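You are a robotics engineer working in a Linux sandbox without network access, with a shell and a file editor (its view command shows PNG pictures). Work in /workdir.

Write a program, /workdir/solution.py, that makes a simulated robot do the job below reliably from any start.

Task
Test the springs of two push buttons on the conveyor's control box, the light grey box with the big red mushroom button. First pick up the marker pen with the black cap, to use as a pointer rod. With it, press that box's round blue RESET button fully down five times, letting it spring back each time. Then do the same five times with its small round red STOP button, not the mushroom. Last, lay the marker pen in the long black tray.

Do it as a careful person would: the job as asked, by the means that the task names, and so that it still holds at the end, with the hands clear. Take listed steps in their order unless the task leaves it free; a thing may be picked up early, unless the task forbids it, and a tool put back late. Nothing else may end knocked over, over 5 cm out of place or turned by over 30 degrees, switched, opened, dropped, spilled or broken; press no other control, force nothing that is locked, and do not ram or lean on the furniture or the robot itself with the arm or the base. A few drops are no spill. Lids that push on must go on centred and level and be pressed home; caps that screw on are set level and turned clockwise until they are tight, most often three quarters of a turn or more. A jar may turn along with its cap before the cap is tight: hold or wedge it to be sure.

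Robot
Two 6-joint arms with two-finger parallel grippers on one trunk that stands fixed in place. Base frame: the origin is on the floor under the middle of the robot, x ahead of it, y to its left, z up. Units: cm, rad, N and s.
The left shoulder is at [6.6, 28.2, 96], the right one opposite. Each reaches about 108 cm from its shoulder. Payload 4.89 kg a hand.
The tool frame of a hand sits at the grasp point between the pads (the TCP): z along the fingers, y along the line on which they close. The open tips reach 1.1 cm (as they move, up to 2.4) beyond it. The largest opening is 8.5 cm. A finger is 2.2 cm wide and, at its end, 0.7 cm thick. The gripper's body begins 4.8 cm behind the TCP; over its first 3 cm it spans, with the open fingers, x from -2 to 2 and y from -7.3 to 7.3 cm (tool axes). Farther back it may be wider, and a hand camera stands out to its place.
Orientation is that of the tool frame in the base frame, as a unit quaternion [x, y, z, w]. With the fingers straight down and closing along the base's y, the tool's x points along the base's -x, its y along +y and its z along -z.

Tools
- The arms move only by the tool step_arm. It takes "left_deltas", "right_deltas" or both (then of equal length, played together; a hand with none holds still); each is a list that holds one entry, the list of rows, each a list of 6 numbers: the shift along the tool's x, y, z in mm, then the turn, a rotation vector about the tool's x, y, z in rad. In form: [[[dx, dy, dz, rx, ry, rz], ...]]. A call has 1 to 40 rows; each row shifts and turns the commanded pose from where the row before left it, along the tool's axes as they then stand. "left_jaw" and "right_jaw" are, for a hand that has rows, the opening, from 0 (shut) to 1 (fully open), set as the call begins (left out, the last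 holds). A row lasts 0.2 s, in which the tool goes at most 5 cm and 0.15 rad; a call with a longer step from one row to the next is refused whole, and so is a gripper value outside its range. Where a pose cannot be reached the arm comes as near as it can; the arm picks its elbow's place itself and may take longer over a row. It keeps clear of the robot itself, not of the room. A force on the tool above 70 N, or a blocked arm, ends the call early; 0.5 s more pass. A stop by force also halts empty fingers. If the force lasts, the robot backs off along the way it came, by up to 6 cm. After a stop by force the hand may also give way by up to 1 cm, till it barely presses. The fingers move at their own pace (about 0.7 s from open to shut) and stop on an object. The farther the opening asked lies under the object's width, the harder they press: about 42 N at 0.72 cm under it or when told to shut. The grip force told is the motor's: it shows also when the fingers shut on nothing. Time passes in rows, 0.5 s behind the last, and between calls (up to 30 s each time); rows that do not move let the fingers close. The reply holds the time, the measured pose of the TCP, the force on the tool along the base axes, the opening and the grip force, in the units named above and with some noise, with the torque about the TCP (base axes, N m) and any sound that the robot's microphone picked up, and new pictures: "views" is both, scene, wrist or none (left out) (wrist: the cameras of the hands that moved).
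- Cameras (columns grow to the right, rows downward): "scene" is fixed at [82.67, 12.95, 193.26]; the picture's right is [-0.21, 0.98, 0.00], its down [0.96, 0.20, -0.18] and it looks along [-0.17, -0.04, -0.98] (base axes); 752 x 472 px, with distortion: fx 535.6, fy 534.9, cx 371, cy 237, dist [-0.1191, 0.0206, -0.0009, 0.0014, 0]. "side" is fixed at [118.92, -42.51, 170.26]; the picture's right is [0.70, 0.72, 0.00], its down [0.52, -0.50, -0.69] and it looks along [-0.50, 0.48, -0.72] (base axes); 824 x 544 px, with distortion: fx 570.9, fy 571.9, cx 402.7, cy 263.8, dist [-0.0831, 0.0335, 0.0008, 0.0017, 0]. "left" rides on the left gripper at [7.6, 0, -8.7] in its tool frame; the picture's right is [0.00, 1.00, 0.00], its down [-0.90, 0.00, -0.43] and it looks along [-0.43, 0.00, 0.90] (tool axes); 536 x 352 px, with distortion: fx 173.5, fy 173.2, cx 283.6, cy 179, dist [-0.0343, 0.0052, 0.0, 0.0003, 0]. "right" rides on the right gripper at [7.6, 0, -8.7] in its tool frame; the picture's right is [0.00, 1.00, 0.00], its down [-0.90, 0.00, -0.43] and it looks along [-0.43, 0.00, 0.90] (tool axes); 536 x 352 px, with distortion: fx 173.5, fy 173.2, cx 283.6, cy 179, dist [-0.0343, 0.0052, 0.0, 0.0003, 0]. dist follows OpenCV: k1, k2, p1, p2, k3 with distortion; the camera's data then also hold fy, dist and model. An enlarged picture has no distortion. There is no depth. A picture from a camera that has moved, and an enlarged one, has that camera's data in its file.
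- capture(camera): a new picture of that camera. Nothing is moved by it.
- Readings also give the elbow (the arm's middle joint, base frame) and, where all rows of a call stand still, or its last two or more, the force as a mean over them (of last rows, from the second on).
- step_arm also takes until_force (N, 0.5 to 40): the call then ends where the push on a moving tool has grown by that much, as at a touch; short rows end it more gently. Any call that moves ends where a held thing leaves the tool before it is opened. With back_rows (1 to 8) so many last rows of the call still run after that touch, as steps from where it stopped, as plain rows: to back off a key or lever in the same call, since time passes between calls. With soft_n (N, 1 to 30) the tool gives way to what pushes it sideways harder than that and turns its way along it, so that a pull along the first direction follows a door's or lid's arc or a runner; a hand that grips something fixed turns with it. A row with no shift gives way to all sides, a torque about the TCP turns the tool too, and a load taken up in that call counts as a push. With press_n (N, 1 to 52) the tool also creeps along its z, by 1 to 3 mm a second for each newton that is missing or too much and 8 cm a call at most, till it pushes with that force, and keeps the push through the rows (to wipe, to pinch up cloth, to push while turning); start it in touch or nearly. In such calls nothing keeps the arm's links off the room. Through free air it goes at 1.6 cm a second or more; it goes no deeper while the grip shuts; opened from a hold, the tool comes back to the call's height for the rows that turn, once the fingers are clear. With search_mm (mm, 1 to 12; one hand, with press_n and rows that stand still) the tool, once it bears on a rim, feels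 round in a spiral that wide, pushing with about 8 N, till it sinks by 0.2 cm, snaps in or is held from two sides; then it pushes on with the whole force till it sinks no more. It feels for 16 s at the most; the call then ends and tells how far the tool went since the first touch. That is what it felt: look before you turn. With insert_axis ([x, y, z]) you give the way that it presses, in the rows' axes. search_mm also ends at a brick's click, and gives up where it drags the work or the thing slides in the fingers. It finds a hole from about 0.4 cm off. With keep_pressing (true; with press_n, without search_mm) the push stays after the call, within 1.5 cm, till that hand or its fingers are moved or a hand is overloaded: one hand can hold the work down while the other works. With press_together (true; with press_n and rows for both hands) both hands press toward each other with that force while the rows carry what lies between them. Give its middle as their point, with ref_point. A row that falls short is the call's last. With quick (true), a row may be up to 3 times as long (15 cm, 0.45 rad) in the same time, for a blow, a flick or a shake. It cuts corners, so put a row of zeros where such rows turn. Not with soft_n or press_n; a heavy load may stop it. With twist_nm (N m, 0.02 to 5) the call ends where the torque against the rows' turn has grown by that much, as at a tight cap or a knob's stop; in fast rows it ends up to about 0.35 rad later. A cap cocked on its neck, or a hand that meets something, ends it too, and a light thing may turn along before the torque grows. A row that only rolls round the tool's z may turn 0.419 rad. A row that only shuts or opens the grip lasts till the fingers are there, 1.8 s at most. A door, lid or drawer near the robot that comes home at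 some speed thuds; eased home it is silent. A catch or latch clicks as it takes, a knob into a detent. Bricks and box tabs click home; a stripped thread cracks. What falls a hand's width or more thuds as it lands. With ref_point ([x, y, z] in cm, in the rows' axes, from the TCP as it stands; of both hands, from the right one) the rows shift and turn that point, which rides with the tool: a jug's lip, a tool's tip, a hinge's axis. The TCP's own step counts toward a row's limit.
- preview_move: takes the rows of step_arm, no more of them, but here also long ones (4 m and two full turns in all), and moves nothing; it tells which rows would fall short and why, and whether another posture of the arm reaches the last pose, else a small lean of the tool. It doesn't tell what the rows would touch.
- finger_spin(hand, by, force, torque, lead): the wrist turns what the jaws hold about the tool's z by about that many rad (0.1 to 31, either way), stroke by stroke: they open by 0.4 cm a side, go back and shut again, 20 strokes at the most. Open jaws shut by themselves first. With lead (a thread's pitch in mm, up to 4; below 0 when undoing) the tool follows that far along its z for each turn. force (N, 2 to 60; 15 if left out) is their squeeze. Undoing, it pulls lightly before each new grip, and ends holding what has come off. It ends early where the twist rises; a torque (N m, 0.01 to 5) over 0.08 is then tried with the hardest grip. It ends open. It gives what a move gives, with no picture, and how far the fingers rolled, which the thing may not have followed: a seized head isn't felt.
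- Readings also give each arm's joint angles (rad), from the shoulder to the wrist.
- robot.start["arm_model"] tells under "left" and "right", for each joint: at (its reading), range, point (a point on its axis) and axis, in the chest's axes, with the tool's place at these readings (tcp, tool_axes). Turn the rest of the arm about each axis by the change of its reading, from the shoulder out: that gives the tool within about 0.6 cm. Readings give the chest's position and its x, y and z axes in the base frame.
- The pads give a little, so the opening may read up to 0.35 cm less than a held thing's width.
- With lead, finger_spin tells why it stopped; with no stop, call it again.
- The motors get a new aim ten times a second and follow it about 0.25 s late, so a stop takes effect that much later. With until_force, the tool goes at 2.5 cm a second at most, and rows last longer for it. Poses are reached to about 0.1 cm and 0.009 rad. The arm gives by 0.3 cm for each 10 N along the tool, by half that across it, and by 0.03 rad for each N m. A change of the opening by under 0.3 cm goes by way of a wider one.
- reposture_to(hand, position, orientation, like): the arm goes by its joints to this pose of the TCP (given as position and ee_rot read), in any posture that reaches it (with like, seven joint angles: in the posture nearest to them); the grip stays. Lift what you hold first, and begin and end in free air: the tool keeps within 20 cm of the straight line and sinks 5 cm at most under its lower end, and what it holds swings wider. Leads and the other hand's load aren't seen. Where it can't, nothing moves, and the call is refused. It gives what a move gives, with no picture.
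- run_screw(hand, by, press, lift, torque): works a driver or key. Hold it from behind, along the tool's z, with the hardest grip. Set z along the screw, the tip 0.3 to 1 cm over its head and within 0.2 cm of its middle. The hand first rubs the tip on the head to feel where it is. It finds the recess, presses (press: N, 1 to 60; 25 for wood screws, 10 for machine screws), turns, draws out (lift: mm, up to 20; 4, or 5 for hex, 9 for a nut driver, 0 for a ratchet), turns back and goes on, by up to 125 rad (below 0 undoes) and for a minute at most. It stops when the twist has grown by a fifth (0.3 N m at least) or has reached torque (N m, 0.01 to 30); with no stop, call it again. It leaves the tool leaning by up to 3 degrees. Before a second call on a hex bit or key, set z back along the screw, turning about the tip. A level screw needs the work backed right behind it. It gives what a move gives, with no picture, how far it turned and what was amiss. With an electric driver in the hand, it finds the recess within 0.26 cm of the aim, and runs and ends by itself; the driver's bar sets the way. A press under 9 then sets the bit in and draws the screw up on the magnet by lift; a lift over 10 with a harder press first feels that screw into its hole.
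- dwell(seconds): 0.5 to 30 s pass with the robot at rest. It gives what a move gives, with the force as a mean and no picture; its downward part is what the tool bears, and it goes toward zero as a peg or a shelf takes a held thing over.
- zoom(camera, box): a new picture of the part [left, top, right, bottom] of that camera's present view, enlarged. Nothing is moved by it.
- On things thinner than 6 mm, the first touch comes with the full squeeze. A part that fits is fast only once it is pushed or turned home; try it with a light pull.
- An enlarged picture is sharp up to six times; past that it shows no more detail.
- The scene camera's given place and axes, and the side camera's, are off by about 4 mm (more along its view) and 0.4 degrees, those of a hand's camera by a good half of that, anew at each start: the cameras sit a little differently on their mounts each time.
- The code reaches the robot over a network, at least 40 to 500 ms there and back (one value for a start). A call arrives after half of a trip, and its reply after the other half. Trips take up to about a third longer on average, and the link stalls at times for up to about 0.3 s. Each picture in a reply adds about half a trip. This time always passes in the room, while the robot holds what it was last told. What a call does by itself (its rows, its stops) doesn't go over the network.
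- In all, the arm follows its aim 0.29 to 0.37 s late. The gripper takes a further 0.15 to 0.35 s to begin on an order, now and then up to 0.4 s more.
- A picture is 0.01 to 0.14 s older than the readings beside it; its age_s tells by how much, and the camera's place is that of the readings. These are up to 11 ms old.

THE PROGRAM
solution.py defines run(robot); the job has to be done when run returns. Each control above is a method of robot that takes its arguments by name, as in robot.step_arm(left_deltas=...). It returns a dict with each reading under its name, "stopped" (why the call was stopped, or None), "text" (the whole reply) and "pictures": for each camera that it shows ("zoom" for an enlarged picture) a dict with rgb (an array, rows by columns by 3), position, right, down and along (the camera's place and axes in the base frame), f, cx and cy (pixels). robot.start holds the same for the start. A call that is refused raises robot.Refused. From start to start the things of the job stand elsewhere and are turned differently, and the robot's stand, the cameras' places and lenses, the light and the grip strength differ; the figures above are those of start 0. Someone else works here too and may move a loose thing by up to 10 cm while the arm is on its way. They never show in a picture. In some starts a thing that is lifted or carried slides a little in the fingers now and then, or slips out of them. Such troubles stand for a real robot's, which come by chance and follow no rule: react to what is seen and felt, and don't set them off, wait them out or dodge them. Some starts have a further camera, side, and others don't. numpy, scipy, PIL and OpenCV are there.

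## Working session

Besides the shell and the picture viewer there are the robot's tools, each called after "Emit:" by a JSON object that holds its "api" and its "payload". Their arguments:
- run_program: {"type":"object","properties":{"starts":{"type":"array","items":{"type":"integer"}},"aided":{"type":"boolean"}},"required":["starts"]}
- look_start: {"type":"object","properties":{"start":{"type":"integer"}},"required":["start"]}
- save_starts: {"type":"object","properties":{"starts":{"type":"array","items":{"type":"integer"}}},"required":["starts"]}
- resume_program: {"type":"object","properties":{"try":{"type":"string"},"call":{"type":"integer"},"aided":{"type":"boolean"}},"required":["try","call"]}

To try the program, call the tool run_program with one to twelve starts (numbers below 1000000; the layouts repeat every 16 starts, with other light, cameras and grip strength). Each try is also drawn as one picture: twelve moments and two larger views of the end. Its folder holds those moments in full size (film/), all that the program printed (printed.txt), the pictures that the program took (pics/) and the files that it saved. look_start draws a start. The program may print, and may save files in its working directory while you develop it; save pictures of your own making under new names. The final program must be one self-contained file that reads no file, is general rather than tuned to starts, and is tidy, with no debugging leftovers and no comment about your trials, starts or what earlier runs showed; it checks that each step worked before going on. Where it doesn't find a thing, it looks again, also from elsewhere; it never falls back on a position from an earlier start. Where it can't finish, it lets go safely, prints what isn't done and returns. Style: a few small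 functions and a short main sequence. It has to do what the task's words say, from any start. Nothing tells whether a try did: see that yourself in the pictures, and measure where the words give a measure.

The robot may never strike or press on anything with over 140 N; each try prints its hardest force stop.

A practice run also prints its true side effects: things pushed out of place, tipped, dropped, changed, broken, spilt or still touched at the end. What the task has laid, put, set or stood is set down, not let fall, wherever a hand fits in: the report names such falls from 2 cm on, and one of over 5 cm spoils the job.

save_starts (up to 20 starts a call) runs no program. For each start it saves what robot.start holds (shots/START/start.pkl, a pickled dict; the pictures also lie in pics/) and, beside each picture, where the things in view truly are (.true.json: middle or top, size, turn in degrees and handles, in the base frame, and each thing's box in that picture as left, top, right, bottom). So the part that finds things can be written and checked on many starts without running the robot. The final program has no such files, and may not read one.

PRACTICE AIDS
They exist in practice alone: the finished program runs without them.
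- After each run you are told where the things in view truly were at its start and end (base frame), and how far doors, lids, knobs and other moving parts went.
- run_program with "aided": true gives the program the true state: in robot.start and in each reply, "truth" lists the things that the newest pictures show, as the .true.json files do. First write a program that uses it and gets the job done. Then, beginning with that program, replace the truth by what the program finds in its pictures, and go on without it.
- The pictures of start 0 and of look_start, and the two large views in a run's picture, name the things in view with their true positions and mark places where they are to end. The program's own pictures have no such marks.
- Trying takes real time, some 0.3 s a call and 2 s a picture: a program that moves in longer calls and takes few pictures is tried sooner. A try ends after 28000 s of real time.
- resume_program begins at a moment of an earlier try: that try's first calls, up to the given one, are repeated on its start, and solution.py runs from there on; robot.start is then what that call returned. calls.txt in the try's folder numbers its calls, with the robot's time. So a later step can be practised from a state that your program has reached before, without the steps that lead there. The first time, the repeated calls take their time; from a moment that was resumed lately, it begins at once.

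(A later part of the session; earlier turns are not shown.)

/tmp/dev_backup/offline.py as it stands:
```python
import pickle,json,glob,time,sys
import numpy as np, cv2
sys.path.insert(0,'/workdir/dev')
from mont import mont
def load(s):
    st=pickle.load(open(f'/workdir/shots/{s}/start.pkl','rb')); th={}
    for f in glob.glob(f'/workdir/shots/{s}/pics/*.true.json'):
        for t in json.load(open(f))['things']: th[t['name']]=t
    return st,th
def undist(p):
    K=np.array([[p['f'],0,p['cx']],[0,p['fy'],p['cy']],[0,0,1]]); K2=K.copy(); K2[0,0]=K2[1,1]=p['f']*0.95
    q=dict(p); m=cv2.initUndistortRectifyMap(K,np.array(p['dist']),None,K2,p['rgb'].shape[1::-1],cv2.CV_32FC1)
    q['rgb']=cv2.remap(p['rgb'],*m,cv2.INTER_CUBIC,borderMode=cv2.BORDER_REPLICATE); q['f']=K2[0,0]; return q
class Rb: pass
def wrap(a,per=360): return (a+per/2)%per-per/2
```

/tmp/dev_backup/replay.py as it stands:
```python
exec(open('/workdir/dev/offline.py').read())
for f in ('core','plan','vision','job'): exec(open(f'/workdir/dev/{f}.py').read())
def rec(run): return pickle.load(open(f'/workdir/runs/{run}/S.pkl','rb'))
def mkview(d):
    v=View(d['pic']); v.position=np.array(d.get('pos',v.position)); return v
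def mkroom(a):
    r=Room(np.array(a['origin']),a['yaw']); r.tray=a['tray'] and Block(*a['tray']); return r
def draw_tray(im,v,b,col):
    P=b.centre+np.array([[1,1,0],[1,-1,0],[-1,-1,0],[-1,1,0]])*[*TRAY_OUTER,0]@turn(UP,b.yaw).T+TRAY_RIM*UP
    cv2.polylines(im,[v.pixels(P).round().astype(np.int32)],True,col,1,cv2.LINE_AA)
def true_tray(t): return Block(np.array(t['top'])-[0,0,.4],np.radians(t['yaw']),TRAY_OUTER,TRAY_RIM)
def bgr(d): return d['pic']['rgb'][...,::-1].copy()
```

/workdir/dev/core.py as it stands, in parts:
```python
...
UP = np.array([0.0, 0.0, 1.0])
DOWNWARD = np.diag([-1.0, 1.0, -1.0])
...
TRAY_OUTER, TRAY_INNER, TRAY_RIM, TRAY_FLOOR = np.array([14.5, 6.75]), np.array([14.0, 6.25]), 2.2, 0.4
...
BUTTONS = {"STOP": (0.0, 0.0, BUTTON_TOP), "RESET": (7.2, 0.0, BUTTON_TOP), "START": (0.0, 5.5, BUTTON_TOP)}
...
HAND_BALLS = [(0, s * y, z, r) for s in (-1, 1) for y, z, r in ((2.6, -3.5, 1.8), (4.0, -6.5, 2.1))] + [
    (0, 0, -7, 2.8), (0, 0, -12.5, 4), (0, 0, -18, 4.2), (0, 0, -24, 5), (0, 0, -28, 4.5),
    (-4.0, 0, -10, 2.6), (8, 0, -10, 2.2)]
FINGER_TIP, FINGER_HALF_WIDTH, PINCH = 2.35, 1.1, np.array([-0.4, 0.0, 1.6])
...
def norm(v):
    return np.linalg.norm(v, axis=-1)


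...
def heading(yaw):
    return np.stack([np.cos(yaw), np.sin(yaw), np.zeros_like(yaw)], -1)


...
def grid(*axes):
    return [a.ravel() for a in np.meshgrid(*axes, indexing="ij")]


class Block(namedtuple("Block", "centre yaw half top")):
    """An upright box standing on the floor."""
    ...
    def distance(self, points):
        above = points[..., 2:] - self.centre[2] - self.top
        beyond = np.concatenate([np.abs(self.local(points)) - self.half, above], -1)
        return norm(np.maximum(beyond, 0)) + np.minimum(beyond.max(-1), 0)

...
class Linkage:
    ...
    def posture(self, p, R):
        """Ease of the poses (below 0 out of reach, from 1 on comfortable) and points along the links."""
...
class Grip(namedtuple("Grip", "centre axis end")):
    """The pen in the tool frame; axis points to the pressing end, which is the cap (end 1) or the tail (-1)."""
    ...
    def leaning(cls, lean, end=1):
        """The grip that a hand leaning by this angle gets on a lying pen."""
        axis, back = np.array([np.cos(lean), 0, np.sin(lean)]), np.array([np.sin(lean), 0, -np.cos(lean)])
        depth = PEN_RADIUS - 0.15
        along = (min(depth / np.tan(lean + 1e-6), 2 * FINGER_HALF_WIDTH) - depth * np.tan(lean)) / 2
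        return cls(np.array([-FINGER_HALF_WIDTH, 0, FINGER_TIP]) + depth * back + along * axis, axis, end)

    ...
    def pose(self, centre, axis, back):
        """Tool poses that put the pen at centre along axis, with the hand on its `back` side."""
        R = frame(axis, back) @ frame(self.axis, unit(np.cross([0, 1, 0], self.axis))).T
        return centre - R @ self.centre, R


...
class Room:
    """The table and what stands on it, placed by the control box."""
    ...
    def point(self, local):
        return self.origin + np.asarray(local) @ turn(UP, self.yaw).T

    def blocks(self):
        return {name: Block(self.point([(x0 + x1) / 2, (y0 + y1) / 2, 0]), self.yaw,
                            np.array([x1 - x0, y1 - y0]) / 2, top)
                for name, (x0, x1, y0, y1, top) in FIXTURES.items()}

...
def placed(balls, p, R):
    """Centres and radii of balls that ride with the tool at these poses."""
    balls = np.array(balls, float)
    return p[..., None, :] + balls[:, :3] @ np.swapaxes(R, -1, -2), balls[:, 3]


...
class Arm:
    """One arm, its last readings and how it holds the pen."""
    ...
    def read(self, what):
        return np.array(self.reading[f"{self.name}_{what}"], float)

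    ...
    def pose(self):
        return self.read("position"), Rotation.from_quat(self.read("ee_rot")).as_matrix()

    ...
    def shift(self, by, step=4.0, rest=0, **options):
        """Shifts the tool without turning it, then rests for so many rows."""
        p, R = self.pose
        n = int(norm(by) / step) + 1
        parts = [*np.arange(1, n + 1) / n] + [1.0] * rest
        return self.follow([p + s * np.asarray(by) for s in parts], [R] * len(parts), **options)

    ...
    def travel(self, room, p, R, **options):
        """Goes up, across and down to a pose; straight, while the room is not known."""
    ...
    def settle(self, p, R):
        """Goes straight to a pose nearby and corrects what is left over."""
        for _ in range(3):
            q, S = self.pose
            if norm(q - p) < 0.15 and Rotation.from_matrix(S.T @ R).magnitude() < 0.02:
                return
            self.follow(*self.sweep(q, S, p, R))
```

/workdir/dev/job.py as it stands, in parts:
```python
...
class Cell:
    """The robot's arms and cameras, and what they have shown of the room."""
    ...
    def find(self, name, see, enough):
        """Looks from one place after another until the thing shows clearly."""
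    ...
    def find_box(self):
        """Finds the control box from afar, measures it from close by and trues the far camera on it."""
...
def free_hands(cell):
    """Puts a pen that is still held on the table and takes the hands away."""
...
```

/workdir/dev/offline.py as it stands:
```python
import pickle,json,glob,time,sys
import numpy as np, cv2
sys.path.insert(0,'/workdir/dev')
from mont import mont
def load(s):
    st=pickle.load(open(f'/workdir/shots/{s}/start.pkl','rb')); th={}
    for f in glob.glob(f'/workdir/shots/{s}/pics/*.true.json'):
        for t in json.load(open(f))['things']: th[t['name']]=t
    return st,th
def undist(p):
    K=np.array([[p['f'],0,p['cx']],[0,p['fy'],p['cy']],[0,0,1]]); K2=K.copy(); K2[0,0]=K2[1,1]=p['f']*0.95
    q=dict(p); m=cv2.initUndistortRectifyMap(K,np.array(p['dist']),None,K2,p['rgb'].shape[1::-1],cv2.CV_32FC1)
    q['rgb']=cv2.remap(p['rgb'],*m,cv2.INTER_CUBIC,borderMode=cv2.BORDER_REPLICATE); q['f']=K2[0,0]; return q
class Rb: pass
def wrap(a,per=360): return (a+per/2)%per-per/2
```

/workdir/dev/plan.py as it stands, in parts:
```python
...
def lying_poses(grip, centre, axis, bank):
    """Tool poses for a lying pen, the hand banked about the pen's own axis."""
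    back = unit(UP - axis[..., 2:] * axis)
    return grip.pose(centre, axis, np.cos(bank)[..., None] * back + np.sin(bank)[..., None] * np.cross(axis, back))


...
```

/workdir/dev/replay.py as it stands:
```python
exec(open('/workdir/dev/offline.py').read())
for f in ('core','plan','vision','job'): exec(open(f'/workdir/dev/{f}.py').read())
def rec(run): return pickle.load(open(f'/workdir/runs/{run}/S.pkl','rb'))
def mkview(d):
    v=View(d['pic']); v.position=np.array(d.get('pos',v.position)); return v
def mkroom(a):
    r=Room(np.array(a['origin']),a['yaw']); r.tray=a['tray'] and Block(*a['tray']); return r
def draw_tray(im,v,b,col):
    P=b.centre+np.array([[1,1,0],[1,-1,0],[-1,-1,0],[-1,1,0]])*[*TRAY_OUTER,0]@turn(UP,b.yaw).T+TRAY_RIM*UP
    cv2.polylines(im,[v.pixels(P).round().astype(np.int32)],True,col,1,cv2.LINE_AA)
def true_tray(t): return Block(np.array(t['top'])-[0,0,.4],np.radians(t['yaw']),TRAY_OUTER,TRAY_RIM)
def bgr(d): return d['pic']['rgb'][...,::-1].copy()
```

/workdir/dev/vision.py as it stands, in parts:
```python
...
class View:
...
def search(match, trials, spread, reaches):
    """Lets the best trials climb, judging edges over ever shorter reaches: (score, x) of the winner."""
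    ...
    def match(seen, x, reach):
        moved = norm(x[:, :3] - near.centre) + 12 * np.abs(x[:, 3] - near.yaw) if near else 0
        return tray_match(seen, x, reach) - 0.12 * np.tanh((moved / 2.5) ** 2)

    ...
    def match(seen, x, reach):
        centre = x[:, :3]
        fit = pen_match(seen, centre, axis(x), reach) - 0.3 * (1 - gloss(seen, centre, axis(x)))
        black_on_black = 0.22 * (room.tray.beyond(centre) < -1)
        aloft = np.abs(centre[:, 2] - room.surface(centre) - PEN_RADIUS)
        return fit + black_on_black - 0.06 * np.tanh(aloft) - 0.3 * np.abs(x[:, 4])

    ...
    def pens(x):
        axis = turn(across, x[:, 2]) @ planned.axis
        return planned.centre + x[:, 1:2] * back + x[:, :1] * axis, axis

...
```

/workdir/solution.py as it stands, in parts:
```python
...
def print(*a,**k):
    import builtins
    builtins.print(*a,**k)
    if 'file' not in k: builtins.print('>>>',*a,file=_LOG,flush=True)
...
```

View /workdir/runs/023_start1020/film.png

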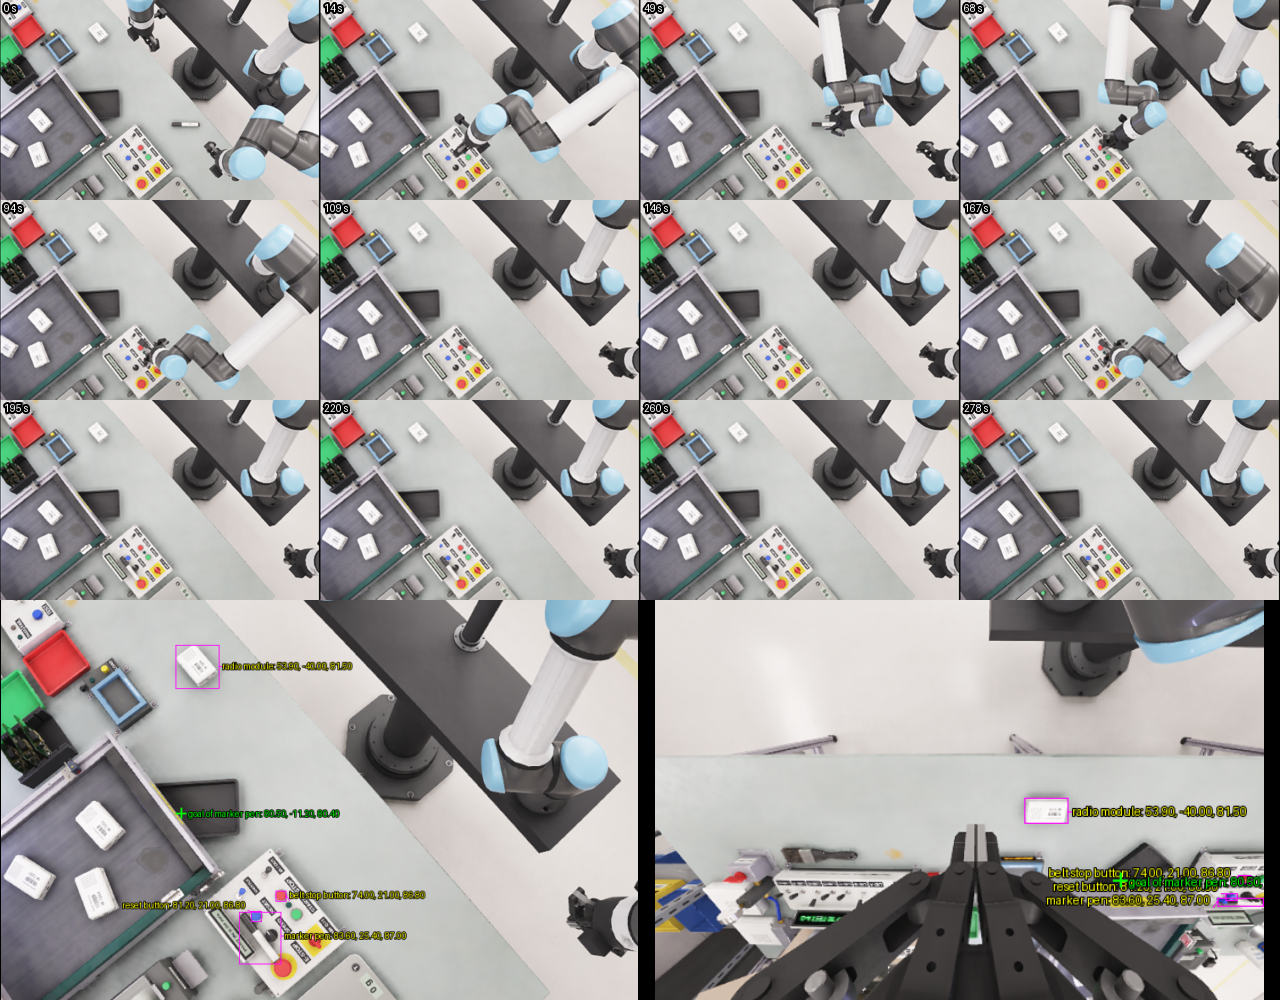

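```bash
cd /workdir; cp /tmp/final_v1.py solution.py; python - <<'E'
import json,glob
seen={}
for f in sorted(glob.glob('shots/*/pics/*scene*.true.json'))[:40]:
    d=json.load(open(f)); d=d if isinstance(d,list) else d.get('things',d)
    st=[t for t in d if t['name']=='belt stop button']
    if not st: continue
    c=st[0]['centre']
    for t in d:
        if t['name'] not in seen:
            seen[t['name']]=1
            k=t.get('centre') or t.get('top')
            print(t['name'],[round(k[0]-c[0],1),round(k[1]-c[1],1),round(k[2]-80,1)],{a:b for a,b in t.items() if a not in('name','box','centre','top')})
E
python - <<'E'
from PIL import Image
a=Image.open('/workdir/runs/023_start1020/pics/033_zoom.png'); b=Image.open('/workdir/runs/023_start1020/pics/007_zoom.png'); c=Image.open('/workdir/runs/023_start1020/pics/010_zoom.png')
print(a.size,b.size,c.size)
ims=[i.resize((int(i.width*520/i.height),520)) for i in (a,b,c)]
m=Image.new('RGB',(sum(i.width for i in ims),520)); x=0
for i in ims: m.paste(i,(x,0)); x+=i.width
m.save('/workdir/dev/o2.png'); print(m.size)
E
```

```text
marker pen [-17.6, 2.2, 0.9] {'size': [13.5, 2.0, 1.8], 'yaw': 38.0, 'tilt': 0, 'foot_top_z': [80.0, 81.8]}
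reset button [7.2, 0.0, 6.8] {'handles': [[91.2, 16.0, 87.4]], 'moves': 'slides', 'axis': [0.0, 0.0, -1.0], 'now': -0.0, 'shut_open': [0.0, 0.4]}
belt stop button [0.0, 0.0, 6.8] {'handles': [[84.0, 16.0, 87.4]], 'moves': 'slides', 'axis': [0.0, 0.0, -1.0], 'now': -0.0, 'shut_open': [0.0, 0.4]}
black parts tray [0.0, -35.9, 0.4] {'size': [28.0, 12.5], 'yaw': 127.0}
parts tray [-20.4, -32.2, 1.1] {'size': [29.0, 13.5, 2.2], 'yaw': 79.0, 'tilt': 0, 'foot_top_z': [80.0, 82.2]}
main switch [0.5, 12.5, 7.4] {'handles': [[84.5, 28.5, 88.1]], 'moves': 'turns', 'axis': [0.0, 0.0, -1.0], 'pivot': [84.5, 28.5, 86.1], 'now': 90.0, 'shut_open': [0.0, 90.0]}
kitchen scale tare button [-2.6, 23.5, 1.9] {'handles': [[81.4, 39.5, 82.1]], 'moves': 'slides', 'axis': [0.0, 0.0, -1.0], 'now': -0.0, 'shut_open': [0.0, 0.2]}
belt start button [0.0, 5.5, 6.8] {'handles': [[84.0, 21.5, 87.4]], 'moves': 'slides', 'axis': [0.0, 0.0, -1.0], 'now': -0.0, 'shut_open': [0.0, 0.4]}
radio module [-16.0, -57.5, 1.5] {'size': [10.0, 6.2, 3.0], 'yaw': -90.0, 'tilt': 0, 'foot_top_z': [80.0, 83.0]}
belt direction switch [-1.2, -6.0, 8.6] {'handles': [[77.6, 15.0, 89.1]], 'moves': 'turns', 'axis': [0.0, 1.0, 0.0], 'pivot': [79.0, 15.0, 86.0], 'now': -25.0, 'shut_open': [-25.0, 25.0]}
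shuttle switch [6.3, -6.0, 8.6] {'handles': [[80.1, 15.0, 89.1]], 'moves': 'turns', 'axis': [0.0, 1.0, 0.0], 'pivot': [81.5, 15.0, 86.0], 'now': -25.0, 'shut_open': [-25.0, 25.0]}
emergency stop button [9.5, 12.5, 8.9] {'handles': [[83.5, 28.5, 89.5]], 'moves': 'slides', 'axis': [0.0, 0.0, -1.0], 'now': 0.0, 'shut_open': [0.0, 0.8]}
belt speed dial [7.2, 5.5, 7.2] {'handles': [[81.2, 21.5, 88.0]], 'moves': 'turns', 'axis': [0.0, 0.0, -1.0], 'pivot': [81.2, 21.5, 86.0], 'now': 90.0, 'shut_open': [0.0, 180.0]}
kitchen scale [6.0, 29.0, 0.9] {'size': [17.0, 22.0, 1.8], 'yaw': -90.0, 'tilt': 0, 'foot_top_z': [80.0, 81.8]}
batch card [2.0, 48.0, 0.0] {'size': [12.7, 7.6, 0.1], 'yaw': -5.0, 'tilt': 0, 'foot_top_z': [80.0, 80.1]}
(536, 351) (536, 351) (536, 351)
(2382, 520)
```

View /workdir/dev/o2.png

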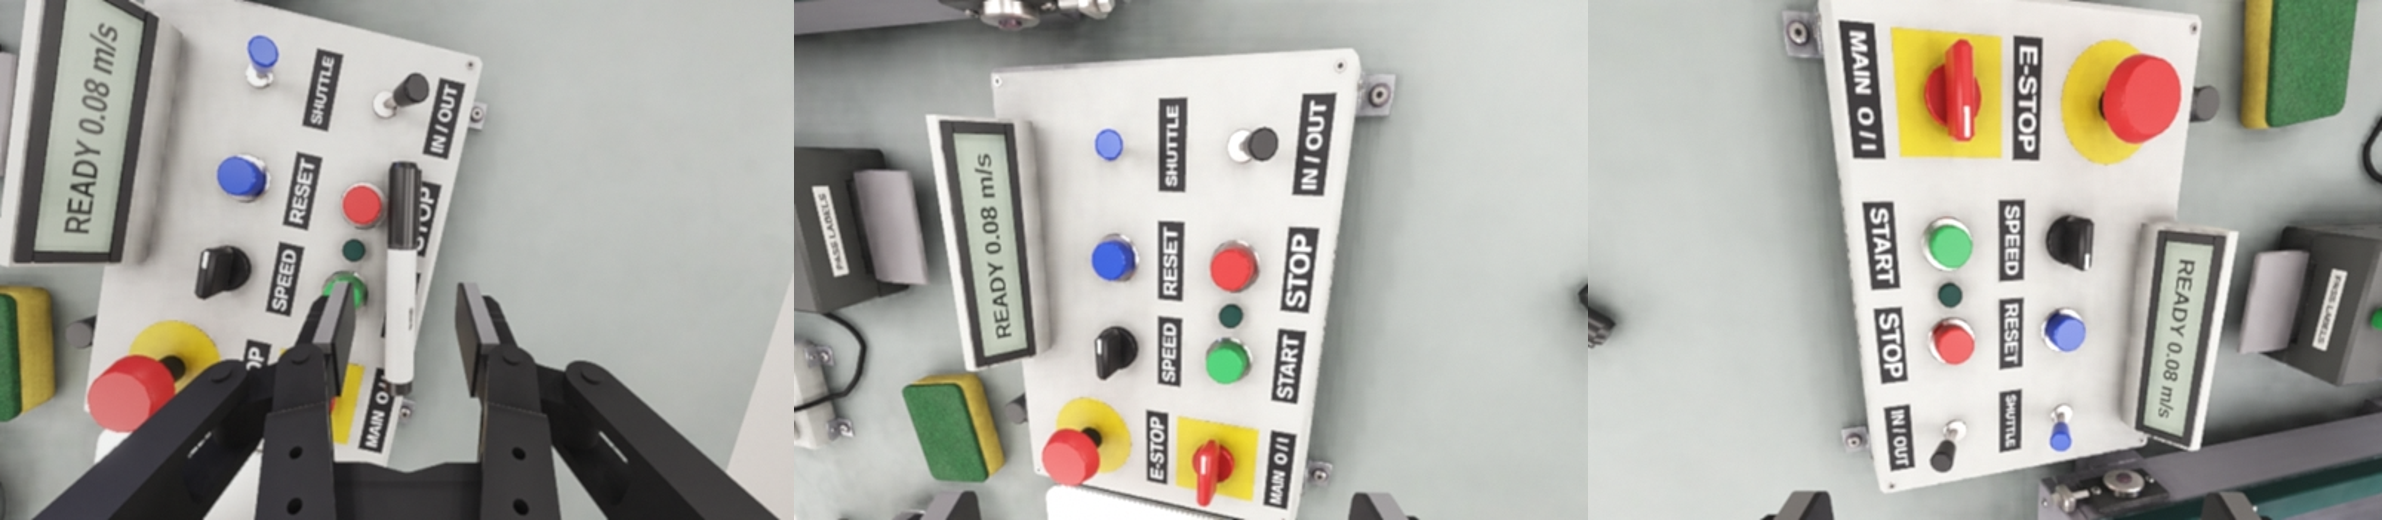

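```bash
cd /workdir; cat > dev/t15.py <<'E'
exec(open('/workdir/dev/replay.py').read())
import sys
class RB: pass
st,_=load(0); rb=RB(); rb.start=st
arms=[Arm(rb,'left'),Arm(rb,'right')]
CTRL={'stop':(0,0,0,0,1.1,7.4),'start':(0,5.5,0,0,1.1,7.4),'reset':(7.2,0,0,0,1.1,7.4),'dial':(7.2,5.5,0,0,1.5,8.6),
'main':(.5,12.5,0,0,1.5,7.6),'handle':(.5,12.5,0,1.9,.6,8.8),'mush':(9.5,12.5,0,0,2.1,10.),'t1':(-.95,-6,.9,0,.7,10.4),'t2':(6.55,-6,.9,0,.7,10.4),'disp':(14,-.25,1.5,7.25,0,11.5)}
def cdist(P,rnd=True):
    out=[]
    for x,y,hx,hy,r,top in CTRL.values():
        if not rnd: hx,hy,r=hx+r,hy+r,0
        d=np.abs(P[...,:2]-[x,y])-[hx,hy]; pl=norm(np.maximum(d,0))+np.minimum(d.max(-1),0)-r
        b=np.stack([pl,P[...,2]-top],-1); out.append(norm(np.maximum(b,0))+np.minimum(b.max(-1),0))
    return np.min(out,0)
g=np.random.default_rng(1); pens=[]
def free(c,yaw): return cdist(c+np.linspace(-5.9,5.9,15)[:,None]*heading(np.array(yaw))).min()>.87
while len(pens)<120:
    c=np.array([g.uniform(-4.5,12),g.uniform(-9,16),6.9]); yaw=g.uniform(0,2*np.pi)
    if not free(c,yaw): continue
    if g.random()<.6:
        d=heading(np.array(yaw+np.pi/2))*.1
        while free(c+d,yaw) and -5<c[0]<15 and -10<c[1]<17: c=c+d
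        if not(-4.8<c[0]<14.8 and -9.8<c[1]<16.8): continue
    pens.append((c,yaw))
pickle.dump(pens,open('dev/onbox.pkl','wb'))
def pads(w): return [(x,s*(w/2+.38),z,.4) for s in(-1,1) for x in(-.7,0,.7) for z in(1.95,1.2,.4,-.6)]
def feasible(room,c,yaw,slides,banks,jaw,rnd,margin=.25):
    bank,slide=grid(np.radians(banks),np.arange(-slides,slides+.1,.5)); ax=heading(np.array(yaw)); b=-9
    for arm,lean,end in itertools.product(arms,np.radians([40,20,0]),(1,-1)):
        grip=Grip.leaning(lean,end)
        p,R=lying_poses(grip,room.origin+c+np.outer(slide,ax),end*ax,bank)
        P,r=placed(pads(jaw)+pads(1.7),p-room.origin-.5*UP,R)
        clear=(cdist(P,rnd)-r).min(-1)
        H,r=placed(HAND_BALLS,p-room.origin,R); hand=(cdist(H,rnd)-r).min(-1)
        ease=arm.linkage.posture(p,R)[0]
        other=min(1,1)*np.min([(bl.distance(H+room.origin)-r).min(-1) for n,bl in room.blocks().items() if n in('box','conveyor','end guard','near rail','scale')],0)
        b=max(b,np.min([clear-margin,hand-.3,other-.5,ease],0).max())
    return b>0
room=Room(np.array([79.,16,80]),0.); room.tray=Block(np.array([63.6,-16.2,80]),np.radians(79),TRAY_OUTER,TRAY_RIM)
for cfg in [(2,[0,-8,8],4.0,False),(2,[0,-8,8],2.6,False),(2,[0,-8,8],2.6,True),(4,[0,-8,8],2.6,False),(4,[0,-8,8],2.6,True),(5,[0,-8,8,-16,16],2.6,False),(5,[0,-8,8,-16,16],2.6,True),(5,[0,-8,8,-16,16],3.0,True)]:
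    print(cfg,np.mean([feasible(room,c,y,*cfg) for c,y in pens]).round(2),flush=True)
E
time python dev/t15.py
```

```text
(2, [0, -8, 8], 4.0, False) 0.57
(2, [0, -8, 8], 2.6, False) 0.68
(2, [0, -8, 8], 2.6, True) 0.74
(4, [0, -8, 8], 2.6, False) 0.85
(4, [0, -8, 8], 2.6, True) 0.87
(5, [0, -8, 8, -16, 16], 2.6, False) 0.91
(5, [0, -8, 8, -16, 16], 2.6, True) 0.92
(5, [0, -8, 8, -16, 16], 3.0, True) 0.92
real	3m6.214s
user	3m2.346s
sys	0m0.203s
```

```bash
cd /workdir; python - <<'E'
import glob,re
n=0
for f in sorted(glob.glob('runs/*/log.txt')):
    L=open(f).read().splitlines(); n+=1
    for i,l in enumerate(L):
        if 'left the tool' in l and not any('INJECTED' in x for x in L[max(0,i-1):i+2]):
            pr=sum('press_n' in x for x in L[:i]); nxt=[x for x in L[i:] if 'see_pen' in x][:1]
            print(f.split('/')[1],'presses so far',pr,re.search(r'p=\S+ \S+ \S+',l)[0],'->',nxt and re.search(r' at (\[.*?\])',nxt[0]) and re.search(r' at (\[.*?\])',nxt[0])[1])
print(n)
E
python - <<'E'
import glob,re,numpy as np
E=[]
for f in sorted(glob.glob('/workdir/runs/01[5-9]*/log.txt')+glob.glob('/workdir/runs/02[01]*/log.txt')):
    for l in open(f):
        m=re.match(r'#\d+ see_pen (left|right) (\S+) err \[(.*?)\].*true \[.*?\] (\S+)',l)
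        if m and float(m[2])>.43:
            e=np.array(eval(m[3])); y=np.radians(float(m[4])); E.append([e[0]*np.cos(y)+e[1]*np.sin(y),-e[0]*np.sin(y)+e[1]*np.cos(y),e[2]])
E=np.array(E); E=E[np.abs(E).max(1)<2]; print(len(E),np.percentile(np.abs(E),[50,90,97,100],axis=0).round(2))
E
```

```text
119 [[0.11 0.15 0.26]
 [0.29 0.38 0.56]
 [0.42 0.45 0.86]
 [0.82 0.56 1.17]]Traceback (most recent call last):
  File "<stdin>", line 8, in <module>
TypeError: 'NoneType' object is not subscriptable
```

```bash
cd /workdir; python - <<'E'
import glob,re
n=0
for f in sorted(glob.glob('runs/*/log.txt')):
    L=open(f).read().splitlines(); n+=1
    for i,l in enumerate(L):
        if 'left the tool' in l and not any('INJECTED' in x for x in L[max(0,i-1):i+2]):
            pr=sum('press_n' in x for x in L[:i]); nxt=[x for x in L[i:] if 'see_pen' in x][:1]
            m=re.search(r'p=\S+ \S+ \S+',l); k=nxt and re.search(r' at (\[.*?\])',nxt[0])
            print(f.split('/')[1],'presses so far',pr,m and m[0],'->',k and k[1])
print(n)
E
```

```text
005_start1 presses so far 0 None -> []
005_start1 presses so far 0 None -> []
010_start0 presses so far 0 p=[77.59, 17.02, 100.33] -> [64.9, 13.4, 81.0]
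014_start15 presses so far 0 p=[65.13, -10.01, 102.06] -> [62.4, -15.5, 80.9]
016_start31 presses so far 10 p=[91.95, -19.75, 102.48] -> [102.1, -19.4, 90.5]
017_start39 presses so far 10 p=[83.37, -8.31, 89.29] -> [83.9, -9.4, 80.6]
017_start39 presses so far 10 None -> [83.9, -9.4, 80.6]
019_start66 presses so far 0 p=[59.47, 1.91, 92.78] -> [56.7, -3.1, 80.5]
019_start66 presses so far 10 p=[83.01, 18.83, 98.09] -> [83.5, 22.9, 87.0]
020_start75 presses so far 0 p=[73.97, 19.85, 93.73] -> [71.4, 20.3, 81.2]
020_start76 presses so far 0 p=[63.96, 21.53, 91.8] -> [65.7, 22.0, 80.8]
020_start78 presses so far 0 p=[60.76, 14.89, 85.44] -> [61.0, 14.2, 80.7]
021_start1 presses so far 0 p=[70.35, 17.92, 91.29] -> [68.5, 19.2, 80.6]
021_start72 presses so far 0 p=[61.96, 13.69, 92.85] -> [57.9, 3.6, 80.9]
023_start1016 presses so far 0 p=[64.29, 2.33, 97.1] -> [65.7, -4.0, 80.7]
023_start1020 presses so far 0 p=[71.12, 22.72, 99.4] -> [70.9, 24.6, 86.6]
023_start1020 presses so far 0 p=[77.44, 21.87, 99.93] -> [83.7, 25.3, 86.6]
023_start1023 presses so far 0 p=[61.38, -13.66, 91.16] -> [57.8, -16.2, 80.8]
023_start1023 presses so far 0 p=[63.28, -11.9, 92.32] -> [58.2, -16.3, 80.8]
103
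```

```bash
cd /workdir; cat dev/core.py dev/plan.py dev/vision.py dev/job.py > solution.py; cat >> solution.py <<'E'

def run(robot):
    cell=Cell(robot); free_hands(cell); room=cell.room=cell.find_box(); room.tray=cell.find("tray", see_tray, 0.35)
    arm=cell.arms[0]
    for name,force,step in (("RESET",0.7,0.06),("STOP",1.0,0.1),("START",1.5,0.06)):
        p=room.point(BUTTONS[name])+(FINGER_TIP+2.5)*UP
        arm.travel(room,p,DOWNWARD,jaw=0.0); arm.settle(p,DOWNWARD)
        s=arm.shift(-3.2*UP,step=step,until_force=force)
        print(name,force,step,'tip z',round(arm.pose[0][2]-FINGER_TIP,2),arm.read('force'),arm.reading.get('heard'),s)
        arm.shift(3*UP)
    for force in (0.5,0.7,1.0,1.0,1.0):
        s=arm.shift(4*UP); s=arm.shift(-4*UP,step=0.1,until_force=force); print('free',force,s)
E
```

```text
(no output)
```

Emit:
{"api": "run_program", "payload": {"starts": [2,6], "aided": true}}

```text
start 2: the program ran to its end; ended at 126 s after 37 calls; force stops 0; side effects: none; picture: runs/024_start2/film.png
truly, at the start (base frame, cm): marker pen middle [47.8, 2.3, 80.9], turned 69.0 degrees; reset button middle [86.2, 21.0, 86.8], slid to -0.0 (shut 0.0, open 0.4); belt stop button middle [79.0, 21.0, 86.8], slid to -0.0 (shut 0.0, open 0.4); black parts tray top [76.4, -19.7, 80.4], turned 119.0 degrees; main switch middle [79.5, 33.5, 87.4], turned to 90.0 degrees (shut 0.0, open 90.0); belt start button middle [79.0, 26.5, 86.8], slid to -0.0 (shut 0.0, open 0.4); kitchen scale tare button middle [76.4, 44.5, 81.9], slid to -0.0 (shut 0.0, open 0.2); belt direction switch middle [77.8, 15.0, 88.6], turned to -25.0 degrees (shut -25.0, open 25.0)
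truly, at the end (base frame, cm): marker pen middle [47.8, 2.3, 80.9], turned 69.0 degrees; reset button middle [86.2, 21.0, 86.8], slid to -0.0 (shut 0.0, open 0.4); belt stop button middle [79.0, 21.0, 86.8], slid to -0.0 (shut 0.0, open 0.4); black parts tray top [76.4, -19.7, 80.4], turned 119.0 degrees; belt start button middle [79.0, 26.5, 86.8], slid to -0.0 (shut 0.0, open 0.4); belt speed dial middle [86.2, 26.5, 87.2], turned to 90.0 degrees (shut 0.0, open 180.0); main switch middle [79.5, 33.5, 87.4], turned to 90.0 degrees (shut 0.0, open 90.0); belt direction switch middle [77.8, 15.0, 88.6], turned to -25.0 degrees (shut -25.0, open 25.0); emergency stop button middle [88.5, 33.5, 88.9], slid to 0.0 (shut 0.0, open 0.8); shuttle switch middle [85.3, 15.0, 88.6], turned to -25.0 degrees (shut -25.0, open 25.0); kitchen scale tare button middle [76.4, 44.5, 81.9], slid to -0.0 (shut 0.0, open 0.2); kitchen scale middle [85.0, 50.0, 80.9], turned -90.0 degrees; sponge middle [105.0, 38.0, 81.6]; print button middle [110.4, 20.5, 89.7], slid to -0.0 (shut 0.0, open 0.4); label printer middle [113.5, 20.5, 84.5], turned -90.0 degrees; label roll middle [117.6, 20.5, 86.2], turned -90.0 degrees
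truly, parts that move: reset button slides from 0 (shut) to 4 (open) mm: -0 at the start, -0 to 0.1 on the way, -0 at the end; belt stop button slides from 0 (shut) to 4 (open) mm: -0 at the start, -0 to 0.8 on the way, -0 at the end; main switch turns from 0 (shut) to 90 (open) degrees: 90 at the start, 90 to 90 on the way, 90 at the end; belt start button slides from 0 (shut) to 4 (open) mm: -0 at the start, -0 to 1 on the way, -0 at the end; kitchen scale tare button slides from 0 (shut) to 2 (open) mm: -0 at the start, -0 to -0 on the way, -0 at the end; belt direction switch turns from -25 (shut) to 25 (open) degrees: -25 at the start, -25 to -25 on the way, -25 at the end; shuttle switch turns from -25 (shut) to 25 (open) degrees: -25 at the start, -25 to -25 on the way, -25 at the end; belt speed dial turns from 0 (shut) to 180 (open) degrees: 90 at the start, 90 to 90 on the way, 90 at the end
RESET 0.7 0.06 tip z 87.4 [-0.4  0.3  0.7] None stopped in row 11 (left hand): the force on the tool changed by as much as was asked; the commanded pose now lies on the row's line, as far along as the tool got
STOP 1.0 0.1 tip z 87.36 [0.2 0.9 0.7] None stopped in row 24 (left hand): the force on the tool changed by as much as was asked; the commanded pose now lies on the row's line, as far along as the tool got
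START 1.5 0.06 tip z 87.35 [ 0.2 -0.2  1.7] None stopped in row 15 (left hand): the force on the tool changed by as much as was asked; the commanded pose now lies on the row's line, as far along as the tool got
free 0.5 None
free 0.7 None
free 1.0 None
free 1.0 None
free 1.0 None

start 6: the program ran to its end; ended at 126 s after 38 calls; force stops 0; side effects: none; picture: runs/024_start6/film.png
truly, at the start (base frame, cm): marker pen middle [58.4, -3.1, 80.9], turned 114.0 degrees; reset button middle [86.2, 16.0, 86.8], slid to -0.0 (shut 0.0, open 0.4); belt stop button middle [79.0, 16.0, 86.8], slid to -0.0 (shut 0.0, open 0.4); black parts tray top [60.3, -21.9, 80.4], turned 167.0 degrees; main switch middle [79.5, 28.5, 87.4], turned to 90.0 degrees (shut 0.0, open 90.0); belt start button middle [79.0, 21.5, 86.8], slid to -0.0 (shut 0.0, open 0.4); kitchen scale tare button middle [76.4, 39.5, 81.9], slid to -0.0 (shut 0.0, open 0.2); belt direction switch middle [77.8, 10.0, 88.6], turned to -25.0 degrees (shut -25.0, open 25.0); emergency stop button middle [88.5, 28.5, 88.9], slid to 0.0 (shut 0.0, open 0.8); belt speed dial middle [86.2, 21.5, 87.2], turned to 90.0 degrees (shut 0.0, open 180.0); parts tray middle [60.3, -21.9, 81.1], turned 167.0 degrees
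truly, at the end (base frame, cm): marker pen middle [58.4, -3.1, 80.9], turned 114.0 degrees; reset button middle [86.2, 16.0, 86.8], slid to -0.0 (shut 0.0, open 0.4); belt stop button middle [79.0, 16.0, 86.8], slid to -0.0 (shut 0.0, open 0.4); black parts tray top [60.3, -21.9, 80.4], turned 167.0 degrees; belt start button middle [79.0, 21.5, 86.8], slid to -0.0 (shut 0.0, open 0.4); main switch middle [79.5, 28.5, 87.4], turned to 90.0 degrees (shut 0.0, open 90.0); belt speed dial middle [86.2, 21.5, 87.2], turned to 90.0 degrees (shut 0.0, open 180.0); emergency stop button middle [88.5, 28.5, 88.9], slid to 0.0 (shut 0.0, open 0.8); belt direction switch middle [77.8, 10.0, 88.6], turned to -25.0 degrees (shut -25.0, open 25.0); shuttle switch middle [85.3, 10.0, 88.6], turned to -25.0 degrees (shut -25.0, open 25.0); kitchen scale tare button middle [76.4, 39.5, 81.9], slid to -0.0 (shut 0.0, open 0.2); kitchen scale middle [85.0, 45.0, 80.9], turned -90.0 degrees; sponge middle [105.0, 33.0, 81.6]; print button middle [110.4, 15.5, 89.7], slid to -0.0 (shut 0.0, open 0.4); label printer middle [113.5, 15.5, 84.5], turned -90.0 degrees; label roll middle [117.6, 15.5, 86.2], turned -90.0 degrees
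truly, parts that move: reset button slides from 0 (shut) to 4 (open) mm: -0 at the start, -0 to 0.2 on the way, -0 at the end; belt stop button slides from 0 (shut) to 4 (open) mm: -0 at the start, -0 to 0.6 on the way, -0 at the end; main switch turns from 0 (shut) to 90 (open) degrees: 90 at the start, 90 to 90 on the way, 90 at the end; belt start button slides from 0 (shut) to 4 (open) mm: -0 at the start, -0 to 1.7 on the way, -0 at the end; kitchen scale tare button slides from 0 (shut) to 2 (open) mm: -0 at the start, -0 to -0 on the way, -0 at the end; belt direction switch turns from -25 (shut) to 25 (open) degrees: -25 at the start, -25 to -25 on the way, -25 at the end; emergency stop button slides from 0 (shut) to 8 (open) mm: 0 at the start, 0 to 0 on the way, 0 at the end; belt speed dial turns from 0 (shut) to 180 (open) degrees: 90 at the start, 90 to 90 on the way, 90 at the end
RESET 0.7 0.06 tip z 87.42 [ 0.1 -0.6  0.9] None stopped in row 11 (left hand): the force on the tool changed by as much as was asked; the commanded pose now lies on the row's line, as far along as the tool got
STOP 1.0 0.1 tip z 87.37 [0.  1.3 0.8] None stopped in row 24 (left hand): the force on the tool changed by as much as was asked; the commanded pose now lies on the row's line, as far along as the tool got
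START 1.5 0.06 tip z 87.27 [-0.7  0.6  2.1] None stopped in row 15 (left hand): the force on the tool changed by as much as was asked; the commanded pose now lies on the row's line, as far along as the tool got
free 0.5 None
free 0.7 None
free 1.0 None
free 1.0 None
free 1.0 None
```

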